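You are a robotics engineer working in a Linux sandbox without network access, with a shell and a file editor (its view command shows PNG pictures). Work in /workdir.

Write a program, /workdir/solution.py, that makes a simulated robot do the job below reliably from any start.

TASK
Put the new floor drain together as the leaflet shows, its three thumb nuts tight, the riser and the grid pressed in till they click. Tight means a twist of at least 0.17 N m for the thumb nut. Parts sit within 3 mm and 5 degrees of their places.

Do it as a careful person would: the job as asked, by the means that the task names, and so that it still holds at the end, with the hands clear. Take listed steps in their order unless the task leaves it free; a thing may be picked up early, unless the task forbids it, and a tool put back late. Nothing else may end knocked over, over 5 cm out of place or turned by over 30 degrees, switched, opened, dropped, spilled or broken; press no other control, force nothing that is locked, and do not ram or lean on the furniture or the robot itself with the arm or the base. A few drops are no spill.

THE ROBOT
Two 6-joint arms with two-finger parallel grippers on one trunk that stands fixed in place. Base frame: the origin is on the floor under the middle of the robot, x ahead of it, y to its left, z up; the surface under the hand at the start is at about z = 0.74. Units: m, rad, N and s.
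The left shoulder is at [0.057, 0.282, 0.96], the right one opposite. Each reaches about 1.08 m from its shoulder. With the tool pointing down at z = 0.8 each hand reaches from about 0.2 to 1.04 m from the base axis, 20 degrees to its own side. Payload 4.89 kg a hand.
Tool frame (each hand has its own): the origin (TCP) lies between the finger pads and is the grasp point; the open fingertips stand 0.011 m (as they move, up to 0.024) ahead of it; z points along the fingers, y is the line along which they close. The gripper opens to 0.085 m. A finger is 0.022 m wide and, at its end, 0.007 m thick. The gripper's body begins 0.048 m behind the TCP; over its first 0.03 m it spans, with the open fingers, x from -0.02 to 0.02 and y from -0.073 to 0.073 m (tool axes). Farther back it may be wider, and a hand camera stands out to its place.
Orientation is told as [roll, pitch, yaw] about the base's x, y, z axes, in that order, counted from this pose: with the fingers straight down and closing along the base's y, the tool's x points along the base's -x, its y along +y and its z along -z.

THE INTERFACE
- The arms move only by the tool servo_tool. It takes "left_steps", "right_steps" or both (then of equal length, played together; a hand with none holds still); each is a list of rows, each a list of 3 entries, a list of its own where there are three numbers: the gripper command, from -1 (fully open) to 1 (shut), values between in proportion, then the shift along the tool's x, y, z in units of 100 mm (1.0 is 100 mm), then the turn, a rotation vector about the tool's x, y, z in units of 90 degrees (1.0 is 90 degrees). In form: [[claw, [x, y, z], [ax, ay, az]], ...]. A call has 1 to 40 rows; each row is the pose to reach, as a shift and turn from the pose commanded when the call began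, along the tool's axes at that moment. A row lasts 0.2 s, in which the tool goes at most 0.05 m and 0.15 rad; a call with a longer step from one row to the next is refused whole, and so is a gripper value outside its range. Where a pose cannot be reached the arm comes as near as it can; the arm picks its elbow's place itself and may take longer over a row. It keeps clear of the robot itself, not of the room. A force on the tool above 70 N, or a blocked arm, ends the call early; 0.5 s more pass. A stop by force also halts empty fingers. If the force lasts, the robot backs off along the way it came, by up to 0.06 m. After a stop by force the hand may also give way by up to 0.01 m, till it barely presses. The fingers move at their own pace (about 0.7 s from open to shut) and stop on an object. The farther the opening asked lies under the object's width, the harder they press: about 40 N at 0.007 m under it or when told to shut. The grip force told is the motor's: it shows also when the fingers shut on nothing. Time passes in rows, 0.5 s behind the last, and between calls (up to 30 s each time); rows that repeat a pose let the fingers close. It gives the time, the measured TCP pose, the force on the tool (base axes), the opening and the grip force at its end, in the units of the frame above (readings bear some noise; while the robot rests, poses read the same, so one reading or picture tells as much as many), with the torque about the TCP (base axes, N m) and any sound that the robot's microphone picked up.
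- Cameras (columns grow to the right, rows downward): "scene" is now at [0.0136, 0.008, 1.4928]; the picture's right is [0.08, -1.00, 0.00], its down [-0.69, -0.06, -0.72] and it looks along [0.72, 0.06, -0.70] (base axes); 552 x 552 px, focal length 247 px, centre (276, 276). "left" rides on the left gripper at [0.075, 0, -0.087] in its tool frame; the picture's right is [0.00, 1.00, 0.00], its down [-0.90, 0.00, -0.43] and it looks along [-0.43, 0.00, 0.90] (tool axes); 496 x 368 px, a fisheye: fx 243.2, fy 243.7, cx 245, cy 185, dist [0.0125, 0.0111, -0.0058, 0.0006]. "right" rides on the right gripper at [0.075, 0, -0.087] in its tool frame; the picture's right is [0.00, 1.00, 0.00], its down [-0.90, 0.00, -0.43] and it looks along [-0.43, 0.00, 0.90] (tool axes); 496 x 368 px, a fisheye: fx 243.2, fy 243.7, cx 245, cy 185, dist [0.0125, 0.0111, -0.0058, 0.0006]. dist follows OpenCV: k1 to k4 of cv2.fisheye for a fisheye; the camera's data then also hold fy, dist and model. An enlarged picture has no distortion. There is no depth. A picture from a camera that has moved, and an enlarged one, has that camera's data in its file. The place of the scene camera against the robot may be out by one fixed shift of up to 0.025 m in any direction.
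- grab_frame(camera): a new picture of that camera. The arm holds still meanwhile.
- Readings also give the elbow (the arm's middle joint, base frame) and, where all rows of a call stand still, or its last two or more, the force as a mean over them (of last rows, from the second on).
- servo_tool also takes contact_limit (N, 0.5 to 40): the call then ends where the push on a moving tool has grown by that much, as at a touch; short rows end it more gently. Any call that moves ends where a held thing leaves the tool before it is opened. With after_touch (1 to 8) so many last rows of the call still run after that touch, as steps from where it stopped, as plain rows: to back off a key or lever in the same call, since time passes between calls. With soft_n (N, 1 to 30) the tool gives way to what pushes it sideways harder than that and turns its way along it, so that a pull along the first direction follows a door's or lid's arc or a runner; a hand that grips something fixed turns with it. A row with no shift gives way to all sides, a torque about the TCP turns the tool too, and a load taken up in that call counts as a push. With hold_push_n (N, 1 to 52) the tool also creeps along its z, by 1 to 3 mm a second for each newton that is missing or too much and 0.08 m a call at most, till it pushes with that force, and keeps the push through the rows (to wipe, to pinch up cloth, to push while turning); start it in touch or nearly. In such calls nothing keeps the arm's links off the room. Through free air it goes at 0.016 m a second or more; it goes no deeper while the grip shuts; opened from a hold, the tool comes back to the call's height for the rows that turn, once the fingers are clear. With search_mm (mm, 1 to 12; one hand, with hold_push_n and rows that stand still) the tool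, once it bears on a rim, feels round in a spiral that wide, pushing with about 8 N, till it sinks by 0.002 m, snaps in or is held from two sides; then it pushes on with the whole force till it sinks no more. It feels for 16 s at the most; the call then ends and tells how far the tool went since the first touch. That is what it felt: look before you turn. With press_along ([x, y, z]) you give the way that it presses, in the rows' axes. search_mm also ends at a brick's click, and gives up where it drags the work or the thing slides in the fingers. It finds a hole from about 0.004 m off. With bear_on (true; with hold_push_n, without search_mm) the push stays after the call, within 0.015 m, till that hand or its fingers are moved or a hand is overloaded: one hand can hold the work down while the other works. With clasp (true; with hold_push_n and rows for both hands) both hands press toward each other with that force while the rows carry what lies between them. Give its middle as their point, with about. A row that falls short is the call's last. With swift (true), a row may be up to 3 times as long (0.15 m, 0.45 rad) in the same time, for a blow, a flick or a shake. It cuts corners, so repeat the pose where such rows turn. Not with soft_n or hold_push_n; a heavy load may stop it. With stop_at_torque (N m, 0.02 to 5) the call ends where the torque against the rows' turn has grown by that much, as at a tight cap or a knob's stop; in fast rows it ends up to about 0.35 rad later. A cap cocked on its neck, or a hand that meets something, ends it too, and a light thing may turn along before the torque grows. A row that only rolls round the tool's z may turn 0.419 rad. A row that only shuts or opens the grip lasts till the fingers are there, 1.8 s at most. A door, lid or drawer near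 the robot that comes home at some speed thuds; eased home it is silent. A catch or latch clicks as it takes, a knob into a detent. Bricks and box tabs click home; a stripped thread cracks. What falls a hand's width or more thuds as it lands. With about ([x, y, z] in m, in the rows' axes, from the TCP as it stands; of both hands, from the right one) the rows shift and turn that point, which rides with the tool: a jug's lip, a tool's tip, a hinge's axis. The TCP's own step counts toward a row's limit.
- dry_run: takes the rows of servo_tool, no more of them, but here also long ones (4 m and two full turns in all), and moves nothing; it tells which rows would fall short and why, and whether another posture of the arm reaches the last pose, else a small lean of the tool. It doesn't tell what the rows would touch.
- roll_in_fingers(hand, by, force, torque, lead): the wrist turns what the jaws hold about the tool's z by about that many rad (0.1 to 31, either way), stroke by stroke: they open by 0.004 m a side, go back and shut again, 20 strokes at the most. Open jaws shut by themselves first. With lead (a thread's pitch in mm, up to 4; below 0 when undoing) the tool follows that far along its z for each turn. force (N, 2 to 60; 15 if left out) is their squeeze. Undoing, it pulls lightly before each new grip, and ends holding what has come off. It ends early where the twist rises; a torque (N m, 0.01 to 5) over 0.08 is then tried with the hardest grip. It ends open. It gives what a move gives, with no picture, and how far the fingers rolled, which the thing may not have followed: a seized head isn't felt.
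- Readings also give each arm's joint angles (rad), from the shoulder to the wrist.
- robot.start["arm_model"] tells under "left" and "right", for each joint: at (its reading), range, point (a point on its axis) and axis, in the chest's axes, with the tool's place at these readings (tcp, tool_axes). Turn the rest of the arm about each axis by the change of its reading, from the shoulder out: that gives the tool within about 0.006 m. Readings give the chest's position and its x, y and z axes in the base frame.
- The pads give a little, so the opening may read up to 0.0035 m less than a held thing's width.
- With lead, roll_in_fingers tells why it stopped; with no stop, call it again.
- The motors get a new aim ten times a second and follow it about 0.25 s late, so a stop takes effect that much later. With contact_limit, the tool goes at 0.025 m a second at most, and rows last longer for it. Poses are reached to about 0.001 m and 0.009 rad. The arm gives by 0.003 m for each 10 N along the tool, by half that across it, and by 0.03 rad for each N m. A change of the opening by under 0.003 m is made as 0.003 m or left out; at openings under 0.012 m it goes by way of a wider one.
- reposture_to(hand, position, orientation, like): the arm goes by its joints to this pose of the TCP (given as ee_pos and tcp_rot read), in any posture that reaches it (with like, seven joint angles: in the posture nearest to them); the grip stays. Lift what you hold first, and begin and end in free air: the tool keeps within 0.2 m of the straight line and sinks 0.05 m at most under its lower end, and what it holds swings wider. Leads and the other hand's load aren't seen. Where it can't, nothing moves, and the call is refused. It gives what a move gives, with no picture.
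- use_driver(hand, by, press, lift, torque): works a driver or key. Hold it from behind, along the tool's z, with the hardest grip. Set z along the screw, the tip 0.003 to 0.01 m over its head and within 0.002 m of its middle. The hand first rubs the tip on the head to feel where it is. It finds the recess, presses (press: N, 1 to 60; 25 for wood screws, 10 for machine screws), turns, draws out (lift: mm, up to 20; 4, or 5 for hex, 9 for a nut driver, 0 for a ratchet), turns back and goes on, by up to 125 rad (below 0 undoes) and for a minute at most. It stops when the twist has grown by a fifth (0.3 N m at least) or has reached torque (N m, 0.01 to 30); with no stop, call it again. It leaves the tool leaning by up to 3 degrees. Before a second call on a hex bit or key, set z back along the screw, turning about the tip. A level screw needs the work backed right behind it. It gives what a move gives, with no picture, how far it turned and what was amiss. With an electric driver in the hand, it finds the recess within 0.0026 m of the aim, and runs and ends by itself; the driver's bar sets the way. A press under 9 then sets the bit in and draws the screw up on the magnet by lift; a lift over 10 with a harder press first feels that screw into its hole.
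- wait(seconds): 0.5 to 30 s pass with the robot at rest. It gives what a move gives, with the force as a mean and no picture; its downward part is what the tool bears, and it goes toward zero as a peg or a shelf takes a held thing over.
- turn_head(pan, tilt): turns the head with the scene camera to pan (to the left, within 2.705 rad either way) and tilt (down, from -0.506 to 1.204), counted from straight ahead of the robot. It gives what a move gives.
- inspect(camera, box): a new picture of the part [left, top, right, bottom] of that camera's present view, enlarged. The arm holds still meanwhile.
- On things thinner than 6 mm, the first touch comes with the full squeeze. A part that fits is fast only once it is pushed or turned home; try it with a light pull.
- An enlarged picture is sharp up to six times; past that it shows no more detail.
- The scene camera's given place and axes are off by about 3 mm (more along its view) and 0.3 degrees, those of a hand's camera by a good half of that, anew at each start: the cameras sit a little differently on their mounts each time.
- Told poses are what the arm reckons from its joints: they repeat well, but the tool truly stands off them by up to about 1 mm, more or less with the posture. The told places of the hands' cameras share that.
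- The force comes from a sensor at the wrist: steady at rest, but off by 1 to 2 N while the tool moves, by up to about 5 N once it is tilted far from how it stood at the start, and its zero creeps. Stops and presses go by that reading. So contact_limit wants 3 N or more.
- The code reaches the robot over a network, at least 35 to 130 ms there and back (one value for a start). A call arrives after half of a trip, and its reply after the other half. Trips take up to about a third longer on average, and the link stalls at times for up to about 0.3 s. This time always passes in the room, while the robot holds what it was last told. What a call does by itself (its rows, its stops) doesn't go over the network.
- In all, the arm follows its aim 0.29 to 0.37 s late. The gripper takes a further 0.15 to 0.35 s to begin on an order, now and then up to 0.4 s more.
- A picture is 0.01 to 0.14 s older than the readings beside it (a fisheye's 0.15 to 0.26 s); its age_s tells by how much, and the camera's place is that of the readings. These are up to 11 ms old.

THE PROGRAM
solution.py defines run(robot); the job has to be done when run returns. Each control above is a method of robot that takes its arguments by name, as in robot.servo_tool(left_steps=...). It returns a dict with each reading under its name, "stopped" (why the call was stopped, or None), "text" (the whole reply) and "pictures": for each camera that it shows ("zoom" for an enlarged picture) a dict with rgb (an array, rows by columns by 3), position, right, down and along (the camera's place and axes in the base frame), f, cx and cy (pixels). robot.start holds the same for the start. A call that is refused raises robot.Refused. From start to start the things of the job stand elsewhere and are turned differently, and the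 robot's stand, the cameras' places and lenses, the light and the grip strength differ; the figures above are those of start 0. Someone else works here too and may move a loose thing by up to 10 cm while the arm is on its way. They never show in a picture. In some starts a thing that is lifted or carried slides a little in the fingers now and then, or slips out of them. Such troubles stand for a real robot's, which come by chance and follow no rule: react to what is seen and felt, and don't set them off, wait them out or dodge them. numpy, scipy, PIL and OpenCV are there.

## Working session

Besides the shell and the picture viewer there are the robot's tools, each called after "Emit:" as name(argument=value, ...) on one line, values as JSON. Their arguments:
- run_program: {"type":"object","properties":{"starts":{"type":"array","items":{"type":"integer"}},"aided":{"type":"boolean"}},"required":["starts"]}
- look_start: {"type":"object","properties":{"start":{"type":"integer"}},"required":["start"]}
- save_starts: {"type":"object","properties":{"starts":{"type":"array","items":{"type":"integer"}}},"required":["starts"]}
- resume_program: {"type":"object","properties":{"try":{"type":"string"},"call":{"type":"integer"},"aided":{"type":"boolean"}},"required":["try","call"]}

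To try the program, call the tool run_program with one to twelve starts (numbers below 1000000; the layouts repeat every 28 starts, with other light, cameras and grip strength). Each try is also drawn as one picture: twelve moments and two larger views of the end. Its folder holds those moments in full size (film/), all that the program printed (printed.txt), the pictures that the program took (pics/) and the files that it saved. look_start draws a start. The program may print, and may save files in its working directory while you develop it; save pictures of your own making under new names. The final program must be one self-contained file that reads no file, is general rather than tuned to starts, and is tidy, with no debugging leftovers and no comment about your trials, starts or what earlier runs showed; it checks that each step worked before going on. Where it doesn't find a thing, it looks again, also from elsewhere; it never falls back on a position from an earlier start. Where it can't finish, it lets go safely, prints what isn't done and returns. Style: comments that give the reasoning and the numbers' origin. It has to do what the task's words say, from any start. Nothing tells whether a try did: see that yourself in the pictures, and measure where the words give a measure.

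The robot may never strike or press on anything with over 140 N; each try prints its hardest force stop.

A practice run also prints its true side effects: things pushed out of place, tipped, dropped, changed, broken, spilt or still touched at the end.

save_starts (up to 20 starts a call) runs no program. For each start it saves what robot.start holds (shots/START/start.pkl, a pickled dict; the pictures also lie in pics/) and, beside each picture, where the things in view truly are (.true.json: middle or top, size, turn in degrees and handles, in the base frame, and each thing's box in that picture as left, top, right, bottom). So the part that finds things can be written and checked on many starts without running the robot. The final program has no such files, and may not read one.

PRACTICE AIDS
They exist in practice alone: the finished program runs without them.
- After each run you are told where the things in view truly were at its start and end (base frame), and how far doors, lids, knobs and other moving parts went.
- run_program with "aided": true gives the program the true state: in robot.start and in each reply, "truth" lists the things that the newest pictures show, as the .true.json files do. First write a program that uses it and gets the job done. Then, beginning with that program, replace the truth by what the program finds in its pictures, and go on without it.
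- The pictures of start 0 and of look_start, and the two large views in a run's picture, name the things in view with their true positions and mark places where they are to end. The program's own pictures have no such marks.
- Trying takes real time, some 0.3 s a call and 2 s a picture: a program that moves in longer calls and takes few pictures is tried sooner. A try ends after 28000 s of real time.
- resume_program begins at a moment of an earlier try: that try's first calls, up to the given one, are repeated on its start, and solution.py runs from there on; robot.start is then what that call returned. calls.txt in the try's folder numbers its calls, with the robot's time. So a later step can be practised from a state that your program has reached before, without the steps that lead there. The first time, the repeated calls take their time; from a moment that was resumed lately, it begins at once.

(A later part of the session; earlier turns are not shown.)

```bash
cd /workdir; ls; wc -l src/*; cat src/p1_head.py
```

```text
build.sh
dev
lg
pics
runs
shots
show.py
sm
solution.py
src
src_bak1
src_old
start0
  203 src/p1_head.py
  396 src/p2_vision.py
  202 src/p3_arm.py
   83 src/p4_table.py
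  765 src/p5_job.py
 1649 total
"""Puts the floor drain together in the leaflet's order.

Trap cup, seal, clamp ring, three thumb nuts, riser, sieve and grid go onto the loose pot one by one.
Every part is a body of revolution, so a few tubes describe it; fitting their outline to the pictures
of the hand cameras gives its pose to within a millimetre. Each part is measured on the table, again
in the fingers together with the drain, is lowered by touch, and is then checked on its seat.
Whatever goes wrong raises a Mishap: the hands let go, look afresh, and take the step up again.

Units are m, rad, N and s. Poses are in the robot's base frame unless said otherwise.
"""
from collections import namedtuple
from dataclasses import dataclass, field, replace
from itertools import groupby, product
from operator import itemgetter

import cv2
import numpy as np
from scipy.ndimage import gaussian_filter1d, grey_closing
from scipy.spatial.transform import Rotation

UP = np.array([0.0, 0.0, 1.0])
TABLE = 0.74  # the height of the work surface, as given with the task


# ---------------------------------------------------------------- Geometry

def turn(vector):
    """The rotation matrix of a rotation vector."""
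    return Rotation.from_rotvec(vector).as_matrix()


def heading(angle):
    """Level unit vectors at these angles from the x axis."""
    return np.stack([np.cos(angle), np.sin(angle), np.zeros_like(angle, float)], -1)


def around(count):
    """So many angles, evenly round the circle."""
    return np.arange(count) * 2 * np.pi / count


def unit(vectors):
    return vectors / np.linalg.norm(vectors, axis=-1, keepdims=True)


def apart(a, b):
    """The distance between places, seen from above."""
    return np.linalg.norm(a[..., :2] - b[..., :2], axis=-1)


def wrap(angle, period=2 * np.pi):
    return (angle + period / 2) % period - period / 2


def best_of(options, cost):
    """The option that costs least, or None if each costs infinitely much."""
    costs = [cost(option) for option in options]
    return options[int(np.argmin(costs))] if costs and np.isfinite(min(costs)) else None


class Pose:
    """A place p with axes R (as columns)."""

    def __init__(self, p, R=np.eye(3)):
        self.p, self.R = np.array(p, float), R
        self.x, self.y, self.z = R.T

    def __mul__(self, other):
        return Pose(self.outward(other.p), self.R @ other.R)

    def __add__(self, shift):
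        return Pose(self.p + shift, self.R)

    def inverse(self):
        return Pose(-self.p @ self.R, self.R.T)

    def outward(self, points):
        return points @ self.R.T + self.p

    def inward(self, points):
        return (points - self.p) @ self.R

    def spun(self, angle):
        """The same, turned about its own z."""
        return Pose(self.p, self.R @ turn(angle * UP))

    @property
    def yaw(self):
        return np.arctan2(self.x[1], self.x[0])

    @property
    def tilt(self):
        """The angle between z and straight up: 0 for a part that stands upright."""
        return np.arccos(np.clip(self.z[2], -1, 1))

    @property
    def slant(self):
        """The angle between z and straight down: 0 for a hand whose fingers point down."""
        return np.pi - self.tilt

    @property
    def lean(self):
        """The level rotation vector that takes straight down to z."""
        axis = np.cross(-UP, self.z)
        return axis * self.slant / max(np.linalg.norm(axis), 1e-9)


# ---------------------------------------------------------------- The parts

# A way to hold a part: the pads close on a wall or body of this width, at this radius from the axis
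# and this height; the fingertips sink so far past that, but not below the floor; the hand may lean
# about its closing line by so much. Canted by a right angle, it comes from the side and takes the faces.
Grip = namedtuple('Grip', 'radius width height sink floor lean cant', defaults=[0])


@dataclass(frozen=True)
class Part:
    """A body of revolution. Its pose is that of the middle of its foot, z being up when it is fitted."""
    name: str
    tubes: tuple          # its shape: (inner radius, outer radius, low, high) each
    face: tuple = None    # what it shows from above: inner radius, outer radius, height
    tint: tuple = None    # log(red / green) and log(blue / green), the table counting as white
    shade: float = None   # for grey parts, log brightness against the table's
    grips: tuple = ()     # the first is the one it is fitted with
    seat: float = 0.0     # the height of its foot above the table when fitted
    entry: float = 0.0    # how far above that it can first meet the drain
    slack: float = 0.0    # how far above that it may come to rest and still be in place
    lean: float = 0.0     # the hand's lean that the drain has room for
    turns: int = 36       # in how many ways round it fits
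    tilts: tuple = (0,)   # those in which it lies still on a level surface

    @property
    def radius(self):
        return max(tube[1] for tube in self.tubes)

    @property
    def height(self):
        return max(tube[3] for tube in self.tubes)

    def middle(self, pose):
        return pose.p + self.height / 2 * pose.z

    def rims(self, pose):
        """Points on the outer edges of its tubes."""
        return pose.outward(np.vstack([outer * heading(around(48)) + height * UP
                                       for _, outer, low, high in self.tubes for height in (low, high)]))


# Sizes and colours are measured on the parts themselves, in enlarged pictures and with the fingers.
POT = Part('pot', ((0, .050, 0, .004), (.046, .050, 0, .059), (.046, .076, .050, .056)),
           face=(.066, .076, .056), tint=(-.04, .03), shade=-0.6,
           grips=(Grip(.061, .030, .056, .006, .050, 0.4),))
# The pot's mouth leaves the fingers little room, so the cup is held by its top 11 mm.
CUP = Part('trap cup', ((0, .0272, 0, .002), (.0255, .028, .002, .044)),
           face=(0, .028, .025), tint=(-.55, -.03),
           grips=(Grip(0, .056, .040, .007, .002, 1.1), Grip(0, .056, .024, .008, .002, 2.2),
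                  Grip(0, .056, .004, .007, .002, np.pi), Grip(.023, .044, .022, .007, -1, 0.6, np.pi / 2)),
           seat=.004, entry=.055, slack=.002, tilts=(0, np.pi / 2))
SEAL = Part('seal', ((.0524, .0595, 0, .0018), (.0505, .0595, .0018, .005)),
            face=(.0505, .0595, .003), tint=(0, 0), shade=-1.2,
            grips=(Grip(.0547, .0095, .005, .0035, .0007, 0.2), Grip(.0547, .0095, .0025, .006, -1, 1.3)),
            seat=.056, entry=.019, slack=.005)
RING = Part('clamp ring', ((.0487, .076, 0, .002), (.0458, .076, .002, .008)),
            face=(.046, .076, .006), tint=(-.48, .48),
            grips=(Grip(.0603, .030, .008, .0073, .0007, 0.4), Grip(.0603, .030, .004, .007, -1, 1.3)),
            seat=.061, entry=.014, slack=.004, turns=3)
# A nut comes to rest on the stud's top, 6 mm above its seat, till it is turned.
NUT = Part('thumb nut', ((0, .008, 0, .005), (0, .012, .005, .017)),
           face=(0, .012, .014), tint=(.26, -1.2),
           grips=(Grip(0, .024, .011, .006, .001, np.pi),), seat=.069, entry=.006, slack=.008,
           tilts=(0, 1.0, np.pi / 2, np.pi))
RISER = Part('riser', ((0, .0175, 0, .042), (0, .0445, .042, .049), (.043, .0445, .049, .052),
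                      (.043, .0502, .052, .079), (.047, .0502, .079, .084)),
             face=(.02, .050, .07), tint=(.04, -.1),
             grips=(Grip(.0465, .0085, .080, .016, .058, 0.9), Grip(0, .035, .018, .008, .001, np.pi)),
             seat=.018, entry=.055, slack=.008)
SIEVE = Part('sieve', ((0, .040, 0, .0012), (.0395, .0413, .0012, .014), (0, .007, 0, .029)),
             face=(0, .0415, .010), tint=(.64, -.82),
             grips=(Grip(0, .014, .022, .012, .010, 1.1), Grip(.036, .014, .007, .005, -1, 0.5, 1.75)),
             seat=.067, entry=.036, slack=.004, lean=.28)
# The leaflet has the grid's bars square to the outlet.
GRID = Part('grid', ((0, .044, 0, .0025), (0, .0468, .0025, .0048), (0, .014, 0, .017)),
            face=(.036, .0465, .004), tint=(.04, -.1),
            grips=(Grip(0, .028, .013, .007, .006, 1.0), Grip(.042, .0048, .0024, .005, -1, 0.3, 2.04)),
            seat=.097, entry=.006, slack=.006, lean=.21, turns=4, tilts=(0, np.pi))
ORDER = (CUP, SEAL, RING, NUT, NUT, NUT, RISER, SIEVE, GRID)

# The pot's x points along its outlet; its three studs stand 60, 180 and 300 degrees from there.
STUDS = np.radians([60, 180, 300])
STUD_CIRCLE = 0.064
STUD = Part('stud', ((0, .003, .056, .075),))
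OUTLET = Part('outlet', ((0, .023, .050, .098),))
OUTLET_PLACE = Pose([0, 0, .025], turn(np.array([0, np.pi / 2, 0])))
# On the riser, which has its colour, the grid is told by its holes and measured by its light and shade.
HOLES = Part('holes', ((.018, .035, 0, .0048),), tint=GRID.tint)
GRID_ON_RISER = replace(GRID, shade=0.35)
REST = Part('rest', ((0, .085, 0, .012),))  # seal and ring lie ready on a wooden stand each
ROD = Part('leaflet', ((0, .02, -.22, .22),))  # as an obstacle, the leaflet is a row of these


def fingertip(opening):
    """How far the fingertips stand ahead of the TCP: they swing on 57 mm links, from 11 mm when open."""
    return min(0.024, 0.011 + np.sqrt(0.05714 ** 2 - (opening / 2 - 0.004925) ** 2) - 0.043045)
```

```bash
cd /workdir; cat src/p2_vision.py
```

```text
# ---------------------------------------------------------------- Seeing

# How far a fit may stray from the pose it starts at: along x, y, z (m) and about them (rad).
ON_TABLE = (0.01, 0.01, 1e-4, 1e-4, 1e-4, 1e-4)
LEVEL = (0.01, 0.01, 0.002, 1e-4, 1e-4, 1e-4)
ANY_HEIGHT = (0.01, 0.01, 0.01, 1e-4, 1e-4, 1e-4)
IN_HAND = (0.005, 0.005, 0.005, 0.05, 0.05, 1e-4)
ANY_HEADING = (0.01, 0.01, 0.005, 1e-4, 1e-4, 0.4)
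ANY_WAY = (0.01, 0.01, 0.01, 0.4, 0.4, 0.4)
HALO = 0.6
SC = []
GOOD_FIT = 0.5  # the share of an outline that has to lie on edges; a true fit has 0.6 to 1


def covers(part, pose, eye, points, reach=np.inf):
    """Which rays from the eye through the points meet the part, within reach times their length."""
    start = pose.inward(eye)
    way = pose.inward(points) - start
    rise = np.where(np.abs(way[..., 2]) < 1e-9, 1e-9, way[..., 2])
    nearest = -(way[..., :2] @ start[:2]) / np.maximum((way[..., :2] ** 2).sum(-1), 1e-12)

    def radius(t):
        return np.linalg.norm(start[:2] + t[..., None] * way[..., :2], axis=-1)

    hit = np.zeros(points.shape[:-1], bool)
    for inner, outer, low, high in part.tubes:
        first, last = np.sort([(low - start[2]) / rise, (high - start[2]) / rise], axis=0)
        first, last = np.maximum(first, 0), np.minimum(last, reach)
        hit |= ((first <= last) & (radius(np.clip(nearest, first, last)) <= outer)
                & (np.maximum(radius(first), radius(last)) >= inner))
    return hit


def outline(part, pose, eye):
    """Points of the part's silhouette, with the directions out of it and along it."""
    angles = around(120)
    circles = [(r, h) for inner, outer, low, high in part.tubes for r in (inner, outer) if r
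               for h in np.linspace(low, high, 2 + int((high - low) / 0.005))]
    points = pose.outward(np.vstack([r * heading(angles) + h * UP for r, h in circles]))
    along = np.tile(heading(angles + np.pi / 2), (len(circles), 1)) @ pose.R.T
    across = unit(np.cross(points - eye, along))
    before, behind = (covers(part, pose, eye, points + s * across) for s in (-5e-5, 5e-5))
    edge = before != behind
    out = across * np.where(before, 1, -1)[:, None]
    if part is NUT:  # brass that faces down mirrors what it stands on, and shows no colour
        edge &= out[:, 2] > -0.12
    return points[edge], out[edge], along[edge]


class Camera:
    """Where things fall in a hand camera's picture, and what stands before them."""

    def __init__(self, lens, place, tool, opening, screens):
        self.lens, self.place, self.tool, self.opening = lens, place, tool, opening
        self.eye = place.p
        self.screens = list(screens)  # parts that may hide something, with their poses

    def pixels(self, points):
        lens = self.lens
        x, y, z = np.moveaxis(self.place.inward(points), -1, 0)
        if lens.get('model') == 'fisheye':
            off_axis = np.maximum(np.hypot(x, y), 1e-9)
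            angle = np.arctan2(off_axis, z)
            scale = angle * np.polyval([*lens['dist'][::-1], 1], angle ** 2) / off_axis
        else:
            scale = 1 / np.maximum(z, 1e-6)
        return lens['cx'] + lens['f'] * x * scale, lens['cy'] + lens.get('fy', lens['f']) * y * scale

    def shows(self, points):
        """Which points are in the picture, and hidden neither by the hand nor by a screen."""
        u, v = self.pixels(points)
        rows, columns = self.lens['rgb'].shape[:2]
        shown = (u > 2) & (u < columns - 2) & (v > 2) & (v < rows - 2)
        shown &= unit(points - self.eye) @ self.place.z > 0.5  # the fisheye is black past 60 degrees
        # Each ray is tested where it crosses five slices of the gripper, which has 2 mm to spare.
        eye, ends, tip = self.tool.inward(self.eye), self.tool.inward(points), fingertip(self.opening)
        for x in (0.02, 0.012, 0.004, -0.004, -0.012):
            share = (eye[0] - x) / np.maximum(eye[0] - ends[..., 0], 1e-6)
            side = np.abs(eye[1] + share * (ends[..., 1] - eye[1])) - self.opening / 2
            back = tip - (eye[2] + share * (ends[..., 2] - eye[2]))
            finger = (x < 0.02) & (back > -0.002) & (side > -0.002) & (side < np.where(back < 0.016, 0.010, 0.017))
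            knuckle = ((back > 0.036) & (side < np.minimum(back - 0.012, 0.075 - self.opening / 2))
                       & ((side > -0.002 - (back - 0.036) * self.opening / 0.1) | (back > tip + 0.045)))
            shown &= ~((share < 1.02) & (finger | knuckle))
        for part, pose in self.screens:
            shown &= ~covers(part, pose, self.eye, points, 0.99)
        return shown


class View(Camera):
    """A picture, and the measurements that can be made in it."""

    def __init__(self, picture, white, offset, tool, opening, screens=()):
        axes = np.transpose([picture['right'], picture['down'], picture['along']])
        super().__init__(picture, Pose(picture['position'] + tool.R @ offset, axes), tool, opening, screens)
        # In logarithms against the table's colour, the light's strength and cast drop out.
        colours = cv2.GaussianBlur(picture['rgb'].astype(np.float32), (0, 0), 0.7)
        self.logs = np.log(colours / np.float32(white) + 0.02)
        self.light = self.logs.mean(2)
        self.tint = self.logs[..., [0, 2]] - self.logs[..., [1]]
        self.glare = np.clip((colours[..., :2].min(2) - 240) / 12, 0, 1)
        self.likenesses = {}

    def sample(self, image, points):
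        u, v = (np.float32(c - 0.5).reshape(len(points), -1) for c in self.pixels(points))
        values = cv2.remap(image, u, v, cv2.INTER_LINEAR, borderMode=cv2.BORDER_REPLICATE)
        return values.reshape(points.shape[:-1] + image.shape[2:])

    def likeness(self, part):
        """An image that is near 1 where the picture has the part's colour and near 0 on the table."""
        if part not in self.likenesses:
            tint = np.float32(part.tint)
            size = np.linalg.norm(tint)
            if part.shade:
                like = self.light / np.float32(part.shade)
            elif part is HOLES:  # dark spots in something cream
                disc = cv2.getStructuringElement(cv2.MORPH_ELLIPSE, (int(0.014 * self.lens['f'] / (self.eye[2] - TABLE - GRID.seat)) | 1,) * 2)
                like = np.clip(2 * cv2.morphologyEx(self.light, cv2.MORPH_BLACKHAT, disc) - 0.4, 0, 1)
                like *= cv2.morphologyEx(self.likeness(GRID), cv2.MORPH_CLOSE, disc).clip(0, 1)
            elif size > 0.2:
                like = np.clip(1 - np.linalg.norm(self.tint - tint, axis=2) / size, 0, 1)
                if part is CUP:  # it casts its colour on the dark walls of the pot
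                    like *= np.clip((self.light + 2) / 0.6, 0, 1)
                if part is NUT and self.glare.mean() < 0.25:  # a lamp's image bleaches the brass
                    like = np.maximum(like, self.glare)
            else:  # cream: a little warm and bright, and not the fringe of something much warmer
                warmth = self.tint @ tint / size ** 2
                pale = np.clip((4 - cv2.dilate(warmth, np.ones((5, 5)))) / 1.5, 0, 1)
                like = np.clip(warmth, 0, 1.2) * pale * np.clip(2 * (self.light + 1.3), 0, 1)
            self.likenesses[part] = like
        return self.likenesses[part]

    def evidence(self, part):
        """The likeness for a blind search: without what is known to have the same colour."""
        like = self.likeness(part)
        if part is SEAL:  # a dark line, not the dark pot or the fingers
            size = int(0.02 * self.lens['f'] / (self.eye[2] - TABLE)) | 1
            like = 2 * cv2.morphologyEx(like, cv2.MORPH_TOPHAT, cv2.getStructuringElement(cv2.MORPH_ELLIPSE, (size, size)))
            like -= np.clip(np.linalg.norm(self.tint, axis=2) / 0.2 - 1, 0, 2)
        if part is HOLES:
            like = 2.5 * cv2.GaussianBlur(like, (0, 0), 0.003 * self.lens['f'] / (self.eye[2] - TABLE - GRID.seat))
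        like = np.clip(like, 0, 1)
        masks = [other.rims(pose) for other, pose in self.screens
                 if other is ROD or (other.tint == part.tint and part is not HOLES)]
        masks += [pose.outward(0.046 * heading(around(24)) + POT.height * UP)
                  for other, pose in self.screens if other is POT and part is SEAL]
        for mask in masks:
            cv2.fillConvexPoly(like, cv2.convexHull(np.int32(np.transpose(self.pixels(mask)).clip(-5000, 5000))), 0.2)
        like[[0, -1]] = like[:, [0, -1]] = 0.2
        return cv2.GaussianBlur(like, (0, 0), 0.002 * self.lens['f'] / (self.eye[2] - TABLE))

    def edges(self, part, pose, search):
        """Looks for the part's edges near its outline.

        Returns a row for each point in sight, and the count of those that are not. A row holds how the
        point moves outward with the pose (six numbers), how far out the edge lies, how clear that is
        (0 to 1), how far it was looked for, and the size of a pixel there.
        """
        pixel = np.linalg.norm(pose.p - self.eye) / self.lens['f']
        width = max(search, 4 * pixel)
        points, out, along = outline(part, pose, self.eye)
        shown = self.shows(points + 3 * pixel * out) & self.shows(points - pixel * out)
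        if part is CUP:  # deep in the pot, it is too dark to show its colour
            shown &= self.sample(self.light, points - 0.0015 * out) > -1.5
        if not shown.any():
            return np.zeros((0, 10)), len(shown)
        points, out, along = points[shown], out[shown], along[shown]
        offsets, gap = np.linspace(-1.5 * width, 1.5 * width, 61, retstep=True)
        lines = points[:, None] + offsets[:, None] * out[:, None]
        profile = np.mean([self.sample(self.likeness(part), lines + s * pixel * along[:, None]) for s in range(-2, 3)], 0)
        blur = max(pixel, width / 12) / gap
        drop = -3 * blur * gaussian_filter1d(profile, blur, order=1, mode='nearest')
        if part.shade and pixel < 0.0007:
            # A grey part may be lighter than its own shadow: close up, sharpness counts more than sign.
            sharp = drop - gaussian_filter1d(drop, 4 * blur, mode='nearest')
            drop = 2.5 * np.maximum(sharp, -0.6 * sharp)
        best = np.argmax(drop * np.exp(-0.5 * (offsets / width) ** 2), 1).clip(1, 59)
        before, peak, after = (drop[np.arange(len(best)), best + k] for k in (-1, 0, 1))
        between = (before - after) / np.minimum(2 * (before - 2 * peak + after), -1e-9)
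        return np.column_stack([out, np.cross(points - pose.p, out), offsets[best] + gap * between.clip(-1, 1),
                                np.clip(peak / 0.4, 0, 1), np.tile([width, pixel], (len(best), 1))]), np.sum(~shown)

    def is_grey(self, part, pose):
        """Whether the picture is without colour where a grey part would be."""
        wall = pose.outward(part.grips[0].radius * heading(around(36)) + part.face[2] * UP)
        shown = self.shows(wall)
        grey = np.linalg.norm(self.sample(self.tint, wall) - part.tint, axis=1) < 0.25
        return np.sum(grey & shown) >= 0.7 * np.sum(shown)

    def find(self, part, middle, reach):
        """Places at the middle's height and within reach of it where the part seems to stand upright."""
        inner, outer, height = part.face
        cell = 0.003 if reach > 0.3 else 0.002
        span = np.arange(-reach - outer - 0.01, reach + outer + 0.01, cell)
        grid = middle + np.dstack([*np.meshgrid(span, span), np.full((len(span),) * 2, height)])
        like = self.likeness(part)
        if part.shade:
            like = like - np.clip(np.linalg.norm(self.tint, axis=2) / 0.2 - 1, 0, 1)
        shown = np.float32(self.shows(grid))
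        like = self.sample(like, grid) * shown
        # On this map from above, the part's face has to stand out from a 9 mm band round it.
        half = int((outer + 0.009) / cell)
        radius = np.hypot(*np.mgrid[-half:half + 1, -half:half + 1]) * cell
        means, enough = [], apart(grid, middle) < reach
        for zone in ((radius >= inner) & (radius < outer), (radius > outer) & (radius <= half * cell)):
            kernel = np.float32(zone / zone.sum())
            share = cv2.filter2D(shown, -1, kernel)
            means.append(cv2.filter2D(like, -1, kernel) / np.maximum(share, 1e-3))
            enough &= share > 0.4
        score = (means[0] - means[1]) * enough
        places = []
        while len(places) < 8 and score.max() > 0.25:
            peak = grid[np.unravel_index(score.argmax(), score.shape)]
            places.append(Pose(peak - height * UP))
            score[apart(grid, peak) < 0.018] = 0
        return places

    def pin_strength(self, tops, pose, radius, length):
        """How clearly a round pin or hole, along the pose's z, shows with its top at each place."""
        side = unit(np.cross(tops - self.eye, pose.z))[:, None]
        depths = np.arange(0.002, length, 0.002)[:, None]
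        rim = np.broadcast_to(heading(around(16)) @ pose.R.T, (len(tops), 16, 3))
        out = np.hstack([rim, *(np.repeat(s * side, len(depths), 1) for s in (1, -1))])
        points = tops[:, None] + radius * out - np.vstack([np.zeros((16, 1)), depths, depths]) * pose.z
        step = self.sample(self.logs, points + 0.0005 * out) - self.sample(self.logs, points - 0.0005 * out)
        return np.mean(np.tanh(np.linalg.norm(step, axis=2) / 0.4) * self.shows(points), 1)

    def align_pins(self, pose, pins, within=np.pi / 3):
        """The pose, turned till pins or holes show at its stud places, and how clearly they do.

        Each pin is the angle of its stud place, the height of its top, its radius and its length.
        """
        angles = np.linspace(-np.pi / 3, np.pi / 3, 600, endpoint=False)
        strength = sum(self.pin_strength(pose.outward(STUD_CIRCLE * heading(angles + stud) + top * UP), pose, *size)
                       for stud, top, *size in pins)
        strength = gaussian_filter1d(strength, 1.5, mode='nearest')
        best = np.argmax(strength * (np.abs(angles) <= within))
        return pose.spun(angles[best]), strength[best] - np.median(strength)

    def align_holes(self, ring):
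        """The clamp ring's pose, turned till its stud places lie on its 7 mm holes."""
        return self.align_pins(ring, [(stud, RING.height, 0.0035, 0) for stud in STUDS])[0]

    def align_bars(self, grid):
        """The grid's pose, turned till its x runs along a bar."""
        span = np.arange(-0.035, 0.035, 0.0005)
        x, y = np.meshgrid(span, span)
        points = grid.outward(np.dstack([x, y, np.full_like(x, 0.0048)]))
        slope_y, slope_x = np.gradient(cv2.GaussianBlur(self.sample(self.light, points), (0, 0), 1))
        slope = (slope_x + 1j * slope_y)[(np.abs(np.hypot(x, y) - 0.028) < 0.006) & self.shows(points)]
        # The bars' edges face four ways, which add up once their angles are taken four times.
        return grid.spun(np.angle(np.sum(slope ** 4 / (np.abs(slope) ** 2 + 1e-9))) / 4)

    def outlet_strength(self, pot):
        """How much darker than the table beside it the picture is where this pose has the outlet."""
        points = pot.outward(np.array([[[x, y, 0.035] for y in (-0.032, -0.008, 0.008, 0.032)]
                                       for x in (0.086, 0.090, 0.094)]))
        seen = (self.shows(points) & ~covers(POT, pot, self.eye, points)).all(1)
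        return np.sum(self.sample(self.light, points) @ [1, -1, -1, 1] * seen)


def fit(views, part, pose, spread, search=0.008):
    """Moves the pose till the part's outline lies on its edges; returns it and the share that does."""
    prior, moved = 1 / np.array(spread) ** 2, np.zeros(6)
    for narrowing in (1, 1, 0.5, 0.25, 0.12, 0):
        rows, hidden = zip(*(view.edges(part, pose, search * narrowing) for view in views))
        rows, hidden = np.vstack(rows), sum(hidden)
        if len(rows) < max(12, 0.25 * hidden):
            return pose, 0.0
        slope, (found, trust, width, pixel) = rows[:, :6], rows[:, 6:].T
        step = np.zeros(6)
        for share in (1, 0.5, 0.3, 0.2, 0.15, 0.15):  # edges that disagree with the rest lose their weight
            scale = np.maximum(share * width, pixel)
            weight = trust / (1 + ((found - slope @ step) / scale) ** 2) ** 2 / (3 * scale) ** 2
            step = np.linalg.solve(slope.T * weight @ slope + np.diag(prior), slope.T @ (weight * found) - prior * moved)
        moved += step
        pose = Pose(pose.p + step[:3], turn(step[3:]) @ pose.R)
    if part.shade and not all(view.is_grey(part, pose) for view in views):
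        return pose, 0.0
    agree = np.sum(trust * (np.abs(found - slope @ step) < np.maximum(1.5 * pixel, 0.0005)))
    return pose, agree / (len(rows) + 0.25 * hidden)


def search(views, part, middle, reach):
    """Poses, any way up, that lay the part's body on its colour in all views; the best first.

    6000 random poses through places of the right colour are scored, and the best 120 climb by
    ever smaller random steps. The seed is fixed, so the same pictures give the same answer.
    """
    random = np.random.default_rng(0)
    count = 24 if part in (SEAL, RING, HOLES) else 12
    body = np.vstack([max(outer - 0.003, (inner + outer) / 2) * heading(around(count) + share)
                      + (low + share * (high - low) - part.height / 2) * UP
                      for inner, outer, low, high in part.tubes for share in (0.25, 0.75)])
    halo = np.vstack([radius * heading(around(count)) + ((low + high) / 2 - part.height / 2) * UP
                      for inner, outer, low, high in part.tubes
                      for radius in (outer + 0.006, inner - 0.006)[:1 + (part in (SEAL, RING))]])
    if part is HOLES:
        body, halo = (np.vstack([r * heading(around(count) + r * 99) for r in radii]) for radii in ((0.022, 0.031), (0.006, 0.042)))
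    maps = [view.evidence(part) for view in views]
    solids = tubes_of([screen for screen in views[0].screens if screen[0] is POT])

    def support(points):
        return np.mean([view.sample(evidence, points) for view, evidence in zip(views, maps)], 0)

    def score(places, turns):
        points, beside = (places[:, None] + probes @ turns.as_matrix().transpose(0, 2, 1) for probes in (body, halo))
        return support(points).mean(1) - HALO * support(beside).mean(1) + 80 * np.minimum(gaps(points, solids).min(1), 0)

    seeds = [*middle[:2], TABLE] + random.uniform((-reach, -reach, 0), (reach, reach, 0.14), (600, 200, 3))
    seeds = seeds.reshape(-1, 3)[np.argsort(-support(seeds), axis=None)[:300 if reach > 0.3 else 3000]]
    turns = Rotation.from_rotvec(unit(random.normal(size=(6000, 3))) * random.uniform(0, np.pi, (6000, 1)))
    places = random.choice(seeds, 6000) - turns.apply(random.choice(body, 6000))
    best = np.argsort(-score(places, turns))[:120]
    places, turns = places[best], turns[best]
    for size in np.geomspace(0.4, 0.03, 14):
        tries = np.repeat(np.arange(120), 16)
        steps = size * random.normal(size=(len(tries), 6)) * (np.arange(len(tries)) % 16 > 0)[:, None]
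        places, turns = places[tries] + 0.4 * part.radius * steps[:, :3], Rotation.from_rotvec(steps[:, 3:]) * turns[tries]
        scores = score(places, turns).reshape(120, 16)
        best = scores.argmax(1) + 16 * np.arange(120)
        places, turns = places[best], turns[best]
    poses = []
    for k in np.argsort(-scores.max(1)):
        pose = Pose(places[k], turns[int(k)].as_matrix())
        known = any(np.linalg.norm(pose.p - other.p) < 0.01 and abs(pose.z @ other.z) > 0.95 for other in poses)
        if scores[k].max() > 0.15 and not known:
            poses.append(pose); SC.append(scores[k].max())
    return [pose + -part.height / 2 * pose.z for pose in poses]


def flipped(part, pose):
    """The pose with the part's ends exchanged."""
    return pose * Pose(part.height * UP, np.diag([1.0, -1.0, -1.0]))


def discern(views, part, pose):
    """The pose of a part that lies near the given one, any way up, and the quality of its fit."""
    solids = tubes_of([screen for screen in views[0].screens if screen[0] not in (STUD, CUP)])

    def attempt(start, spread, bonus=0.0):
        """A fit and its merit: a part neither floats nor sinks into something by more than a fit's error."""
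        found, quality = fit(views, part, start, spread, 0.005)
        gap = gaps(part.rims(found), solids).min()
        return quality + bonus - np.clip(50 * (gap - 0.001), 0, 0.15) + 80 * min(gap + 0.001, 0), found, quality

    def resting(near):
        """Outlines tell little of a stubby part's tilt, so those in which it lies still are preferred."""
        middle, bottom = part.middle(near), max(part.rims(near)[:, 2].min(), TABLE)
        for tilt in part.tilts:
            for yaw in around(8 if 0 < tilt < np.pi else 1):
                start = Pose((0, 0, 0), turn(tilt * heading(yaw)))
                start += [*(middle - part.middle(start))[:2], bottom - part.rims(start)[:, 2].min()]
                yield attempt(start, ANY_HEADING, 0.08)

    starts = search(views, part, part.middle(pose), 0.08)[:6]
    starts += [flipped(part, start) for start in starts if part not in (CUP, SEAL, RING)]
    best = max((attempt(start, ANY_WAY) for start in [pose, *starts]), key=itemgetter(0))
    for shift in 0.005 * np.vstack([np.eye(3), -np.eye(3)]):
        if best[2] < 0.75:  # a thin part may have been caught by one of its edges only
            best = max(best, attempt(best[1] + shift, ANY_WAY), key=itemgetter(0))
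    _, found, quality = max([best, *resting(best[1])], key=itemgetter(0))
    if found.z[2] < 0 and part in (CUP, SEAL, RING):  # their outlines are the same either way up
        found = flipped(part, found)
    if part is CUP:
        # Its inside is dark, about -1.3, and its underside as bright as the table. Where neither end
        # shows, it is taken to lie as it was laid down.
        end = found.outward(0.018 * heading(around(24)) + CUP.height * UP)
        closed = np.median([view.sample(view.light, end) for view in views]) > -0.5
        if closed if found.tilt < 1.1 else found.z @ pose.z < 0:
            found = flipped(part, found)
    return found, quality


def leaflet_face(across, up):
    """Points of the leaflet's front, from the middle of its foot: it leans back by 20 degrees."""
    return np.stack(np.broadcast_arrays(up * np.sin(0.35), across, up * np.cos(0.35)), -1).reshape(-1, 3)


def find_leaflet(views):
    """Where the leaflet, a tent card with a front of 0.42 by 0.28 m, stands; None if it isn't seen."""
    across, up = np.linspace(-0.19, 0.19, 9), np.linspace(0.03, 0.25, 5)
    inside, outside = (np.vstack([leaflet_face(across, s), leaflet_face(0.21 - s, up), leaflet_face(s - 0.21, up)])
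                       for s in (0.012, -0.012))
    feet = np.stack(np.meshgrid(np.arange(0.75, 1.3, 0.012), np.arange(-0.45, 0.45, 0.012), TABLE), -1).reshape(-1, 1, 3)
    brights = [cv2.GaussianBlur(view.likeness(GRID) + view.light, (0, 0), 1.5) for view in views]
    best, leaflet = 0.1, None
    for yaw in np.arange(-0.5, 0.51, 0.05):  # its paper is brighter and warmer than what is round it
        on, off = (feet + points @ turn(yaw * UP).T for points in (inside, outside))
        score = np.mean([np.clip(view.sample(bright, on) - view.sample(bright, off), -0.6, 0.6)
                         * view.shows(on) * view.shows(off) for view, bright in zip(views, brights)], (0, 2))
        if score.max() > best:
            best, leaflet = score.max(), Pose(feet[score.argmax(), 0], turn(yaw * UP))
    return leaflet
```

```bash
cd /workdir; cat src/p3_arm.py src/p4_table.py
```

```text
# ---------------------------------------------------------------- The arms

class Mishap(Exception):
    """A step went wrong; it is begun again after a fresh look."""


@dataclass(eq=False)
class Thing:
    """A part that isn't fitted yet."""
    part: Part
    pose: Pose
    sure: bool = True  # False once it may have fallen or toppled, till it is measured again
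    misses: list = field(default_factory=list)  # the poses of the tool in which taking it has failed


HAND_DOWN = np.diag([-1.0, 1.0, -1.0])
OPEN = 0.085
STRETCH = 0.808  # shoulder to wrist, 9 mm short of the straight arm in arm_model
TWIST = 2.75     # how far the hand is turned to either side of the arm's plane, inside the joint's range


def hand_axes(yaw, lean=np.zeros(3)):
    """Fingers down, turned by yaw about the vertical, then leant by a level rotation vector."""
    return turn(lean) @ turn(yaw * UP) @ HAND_DOWN


class Link:
    """Calls the robot's controls, keeps the latest readings and counts the clicks that were heard."""

    def __init__(self, robot):
        self.robot, self.readings, self.clicks = robot, dict(robot.start), 0

    def __call__(self, control, **arguments):
        try:
            reply = getattr(self.robot, control)(**arguments)
        except self.robot.Refused as refusal:
            raise Mishap(f'{control} was refused: {refusal}') from None
        self.readings.update(reply)
        self.clicks += any(word in str(reply.get('heard')) for word in ('snap', 'click'))
        return reply


class Arm:
    """One arm with its gripper and camera. The link lengths in here are those of arm_model."""

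    def __init__(self, link, name, side):
        self.link, self.name, self.side = link, name, side
        self.base = np.array([0.06, 0.42 * side, 0.96])  # on the first joint's axis, at the second's height
        self.home = Pose([0.55, 0.42 * side, 1.0], hand_axes(0))  # where it waits, out of the other's way
        self.claw = -1.0
        self.load = self.grip = self.hold = None  # the thing in the fingers, how it's held, its pose in the tool
        self.lens = link.readings['pictures'][name]
        axes = np.transpose([self.lens[axis] for axis in ('right', 'down', 'along')])
        self.mount = self.tool.inverse() * Pose(self.lens['position'], axes)
        self.offset = np.zeros(3)  # how far the camera sits off its told place, in the tool's axes
        self.white = None

    def read(self, what):
        return np.array(self.link.readings[f'{self.name}_{what}'])

    @property
    def tool(self):
        return Pose(self.read('ee_pos'), Rotation.from_euler('xyz', self.read('tcp_rot')).as_matrix() @ HAND_DOWN)

    @property
    def opening(self):
        return float(self.read('width'))

    def wrist(self, tool):
        """The azimuth of the arm's plane and the middle of the first wrist joint."""
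        way = tool.p - 0.2422 * tool.z - self.base
        azimuth = np.arctan2(way[1], way[0]) + self.side * np.arcsin(min(0.134 / np.hypot(*way[:2]), 1))
        return azimuth, self.base + way - 0.0998 * unit(np.cross(tool.z, heading(azimuth + np.pi / 2)))

    def stretch(self, tool):
        azimuth, joint = self.wrist(tool)
        return np.hypot((joint - self.base) @ heading(azimuth), joint[2] - self.base[2])

    def within_reach(self, tool):
        """The pose, drawn toward the robot till the arm reaches it."""
        while self.stretch(tool) > STRETCH and apart(tool.p, self.base) > 0.5:
            tool += -0.003 * heading(self.wrist(tool)[0])
        return tool

    def twist(self, tool):
        """How far the hand is turned out of the arm's plane, its lean aside."""
        return wrap(Pose(tool.p, turn(-tool.lean) @ tool.R @ HAND_DOWN).yaw - self.wrist(tool)[0])

    def yaw(self, tool):
        """The hand's yaw, counted so that it runs on smoothly over the wrist's range."""
        return self.wrist(tool)[0] + self.twist(tool)

    def upright(self, place, twist=0.0):
        """The tool's pose at the place with the fingers down and the wrist at this twist."""
        return Pose(place, hand_axes(self.wrist(Pose(place, HAND_DOWN))[0] + twist))

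    def between(self, start, goal, shares):
        """Poses on the straight way to the goal; the hand turns the way round that the wrist allows."""
        first, last = (np.array([*tool.p, self.yaw(tool), *tool.lean]) for tool in (start, goal))
        return [Pose(step[:3], hand_axes(step[3], step[4:])) for step in first + np.outer(shares, last - first)]

    def balls(self, tool, opening):
        """Balls (x, y, z, radius) that fill hand, camera and wrist; the first 16 are the fingers."""
        tip, half = fingertip(opening), opening / 2
        fingers = [(x * (0.011 - r), y * (half + r), tip - back, r) for x in (1, -1) for y in (1, -1)
                   for back, r in ((0.0035, 0.0035), (0.012, 0.0045), (0.024, 0.0075))]
        fingers += [(0, y * (half + r), tip - back, r) for y in (1, -1) for back, r in ((0.0035, 0.0035), (0.034, 0.009))]
        hand = np.array([*fingers,
                         *[(0, y * (half + 0.014), tip - 0.05, 0.018) for y in (1, -1)],
                         *[(0, y * (0.032 + half / 2), -0.064, 0.022) for y in (1, -1)],
                         (0.075, 0, -0.087, 0.026), (0.05, 0, -0.11, 0.022),
                         (0, 0, -0.085, 0.041), (0, 0, -0.14, 0.044), (0, 0, -0.19, 0.052), (0, 0, -0.25, 0.057)])
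        hand[:, :3] = tool.outward(hand[:, :3])
        azimuth, joint = self.wrist(tool)
        outer = self.side * heading(azimuth + np.pi / 2)
        return np.vstack([hand, *([*(joint + shift * outer), 0.057] for shift in (0, 0.065, 0.13))])

    def undersides(self, tool):
        """Level discs (x, y, z, radius) beneath hand and load."""
        discs = self.balls(tool, self.grip.width if self.load else 0.04)
        discs[:, 2] -= discs[:, 3]
        if self.load:
            x, y, _, radius, bottom = bounds(self.load.part, tool * self.hold)
            discs = np.vstack([discs, [x, y, bottom, radius]])
        return discs

    def row(self, step=Pose((0, 0, 0))):
        return [self.claw, (step.p * 10).tolist(), (Rotation.from_matrix(step.R).as_rotvec() * 2 / np.pi).tolist()]

    def play(self, rows, **options):
        """Runs rows of servo_tool, and checks that the load is still there."""
        reply = self.link('servo_tool', **{f'{self.name}_steps': rows}, **options)
        if self.load:
            thing = self.load
            thing.pose = self.tool * self.hold
            if self.opening < self.grip.width - 0.005:  # the pads give by 3.5 mm at most
                thing.sure, self.load = False, None
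                raise Mishap(f'the {thing.part.name} slipped out of the fingers')
        return reply

    def aim_fingers(self, opening):
        """Sets the opening that the fingers take with the next move."""
        self.claw = float(np.clip(1 - 2 * opening / OPEN, -1, 1))

    def set_fingers(self, opening):
        self.aim_fingers(opening)
        self.play([self.row()])

    def release(self):
        """Lets the load go, by no more than the fingers have room for inside the drain."""
        thing, self.load = self.load, None
        self.set_fingers(self.grip.width + (0.005 if thing.part is CUP else 0.009))

    def move(self, goal, touch=None, settle=0, pace=0.045):
        """Goes straight to the goal, then rests for so many rows; with touch (N) it goes slowly and stops there."""
        for _ in range(4):
            here = self.tool
            angle = abs(self.yaw(goal) - self.yaw(here)) + np.linalg.norm(goal.lean - here.lean)
            count = int(max(np.linalg.norm(goal.p - here.p) / pace, angle / 0.14)) + 1
            # 21 rows stay under half a turn, past which a rotation vector would wrap round.
            rows = [self.row(here.inverse() * pose)
                    for pose in self.between(here, goal, np.arange(1, min(count, 21) + 1) / count)]
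            stopped = self.play(rows + rows[-1:] * settle, **({'contact_limit': touch} if touch else {}))['stopped']
            if stopped and not touch:
                raise Mishap(f'the {self.name} hand was stopped: {stopped}')
            # Just after a push, the pose that rows count from lies up to 1 cm off the measured one.
            if stopped or (count <= 21 and (touch or np.linalg.norm(self.tool.p - goal.p) < 0.006)):
                return
        raise Mishap(f'the {self.name} hand falls short of its goal')

    def roll(self, angle, opening, **options):
        """Sets the fingers, then turns about the tool's z; forward it follows the studs' 1 mm thread."""
        self.aim_fingers(opening)
        count = int(abs(angle) / 0.41) + 1
        return self.play([[self.claw, [0, 0, max(a, 0) / (2 * np.pi) * 0.01], [0, 0, a * 2 / np.pi]]
                          for a in np.linspace(0, angle, count + 1).tolist()], **options)

    def push_down(self, force, **options):
        self.play([self.row()] * 5, hold_push_n=force, press_along=(-UP @ self.tool.R).tolist(), **options)

    def camera(self, tool, screens=()):
        """What the camera would have in view from this pose of the tool."""
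        held = [(self.load.part, tool * self.hold)] if self.load else []
        return Camera(self.lens, tool * self.mount + tool.R @ self.offset, tool, self.opening, [*screens, *held])

    def look(self, part=None, pose=None, screens=(), margin=0.014):
        """A picture: the whole view, or enlarged round a part at a pose."""
        if part is None:
            picture = self.link('grab_frame', camera=self.name)['pictures'][self.name]
        else:
            rim = (part.radius + margin) * heading(around(24))
            u, v = self.camera(self.tool).pixels(pose.outward(np.vstack([rim, rim + part.height * UP])))
            rows, columns = self.lens['rgb'].shape[:2]
            box = [int(np.clip(u.min(), 0, columns - 40)), int(np.clip(v.min(), 0, rows - 40)),
                   int(np.clip(u.max(), 40, columns)), int(np.clip(v.max(), 40, rows))]
            picture = self.link('inspect', camera=self.name, box=box)['pictures']['zoom']
        if self.white is None:  # the first picture is taken high over the table, which fills its middle
            self.white = np.median(picture['rgb'][60:200, 120:380], (0, 1))
        held = [(self.load.part, self.load.pose)] if self.load and part is not self.load.part else []
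        return View(picture, self.white, self.offset, self.tool, self.opening, [*screens, *held])


# ---------------------------------------------------------------- Room for the hands

def bounds(part, pose):
    """The upright cylinder round a part: x, y, top, radius, bottom."""
    rims, middle = part.rims(pose), part.middle(pose)
    return (*middle[:2], rims[:, 2].max(), apart(rims, middle).max(), rims[:, 2].min())


def posts_of(placed):
    """Parts with their poses as posts that stand on the table: x, y, top, radius."""
    return np.reshape([bounds(part, pose)[:4] for part, pose in placed], (-1, 4))


def tubes_of(placed):
    """Parts with their poses as tubes: place, axis, inner and outer radius, low, high."""
    return np.reshape([(*pose.p, *pose.z, *tube) for part, pose in placed for tube in part.tubes], (-1, 10))


def distances(points, tubes):
    """How far each point is from the nearest tube; less than zero inside one."""
    way = points[..., None, :] - tubes[:, :3]
    along = np.sum(way * tubes[:, 3:6], -1)
    out = np.sqrt(np.maximum(np.sum(way ** 2, -1) - along ** 2, 0))
    inner, outer, low, high = tubes[:, 6:].T
    beyond = np.stack([np.maximum(inner - out, out - outer), np.maximum(low - along, along - high)])
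    return np.min(np.hypot(*np.maximum(beyond, 0)) + np.minimum(beyond.max(0), 0), -1, initial=1.0)


def gaps(points, tubes):
    """The same, with the table counted in."""
    return np.minimum(distances(points, tubes), points[..., 2] - TABLE)


def clearance(balls, tubes):
    """The least gap between balls and tubes."""
    return np.min(distances(balls[:, :3], tubes) - balls[:, 3])


def headroom(discs, posts, margin=0.012):
    """How far each set of level discs has to rise to pass over the posts."""
    near = apart(discs[..., None, :], posts) < discs[..., 3:] + posts[:, 3] + margin
    return np.max((posts[:, 2] + margin - discs[..., 2:3]) * near, axis=(-1, -2), initial=0)


LEANS = (0, 0.12, 0.2, 0.28, 0.4, 0.5, 0.6, 0.7, 0.8, 0.9, 1.0, 1.1, 1.3, 1.6, 1.9, 2.05, 2.2, 2.5, 2.8, 3.1)
MOST_SLANT = 1.12  # slanted farther, the wrist comes down to the table


def ways_to_hold(part, pose, grip, leans=LEANS):
    """Poses of the tool for a grip, each with its lean against the part's axis."""
    leans = sorted({sign * lean for lean in leans if lean <= grip.lean for sign in (1, -1)})
    tip = fingertip(grip.width)
    for angle, hand, lean in product(around(24), (1, -1) if grip.radius else (1,), leans):
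        axes = turn(grip.cant * heading(angle + np.pi / 2)) @ hand_axes(angle + hand * np.pi / 2, lean * heading(angle))
        end = grip.radius * heading(angle) + grip.height * UP + grip.sink * axes[:, 2]
        if abs(lean) < np.pi / 2:  # leaning, a corner of the 22 mm wide finger comes lowest
            end[2] = max(end[2], grip.floor + 0.011 * abs(np.sin(lean)))
        tool = pose * Pose(end - tip * axes[:, 2], axes)
        if tool.slant < MOST_SLANT:
            corner = tool.p[2] + tip * tool.z[2] - 0.011 * abs(tool.x[2]) - (grip.width / 2 + 0.015) * abs(tool.y[2])
            if corner > TABLE - 0.01:
                yield tool + max(TABLE + 0.0007 - corner, 0) * UP, max(abs(lean), grip.cant)


def burden(arm, tool, opening, tubes, twist=0.0):
    """How unwelcome a pose of the hand is; infinite if it is out of reach or something is in the way.

    The other arm, where it waits, takes up 0.2 m all round.

    The weights put an upright hand first, then room round it, then a bent arm and the wanted twist.
    """
    stretch = max(arm.stretch(tool), arm.stretch(tool + 0.03 * UP))
    if stretch > STRETCH or tool.slant > MOST_SLANT or abs(arm.twist(tool)) > TWIST:
        return np.inf
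    balls = arm.balls(tool, opening)
    heights = balls[:, 2] - balls[:, 3] - TABLE
    gap = min(clearance(balls, tubes), heights[16:].min())
    if gap < 0.0005 or heights.min() < 0 or np.min(apart(balls, arm.home.p * [1, -1, 1]) - balls[:, 3]) < 0.2:
        return np.inf
    return (6 * tool.slant + 0.03 / min(gap + 0.003, 0.028) + 20 * max(stretch - 0.78, 0)
            + 0.2 * abs(arm.twist(tool) - twist))
```

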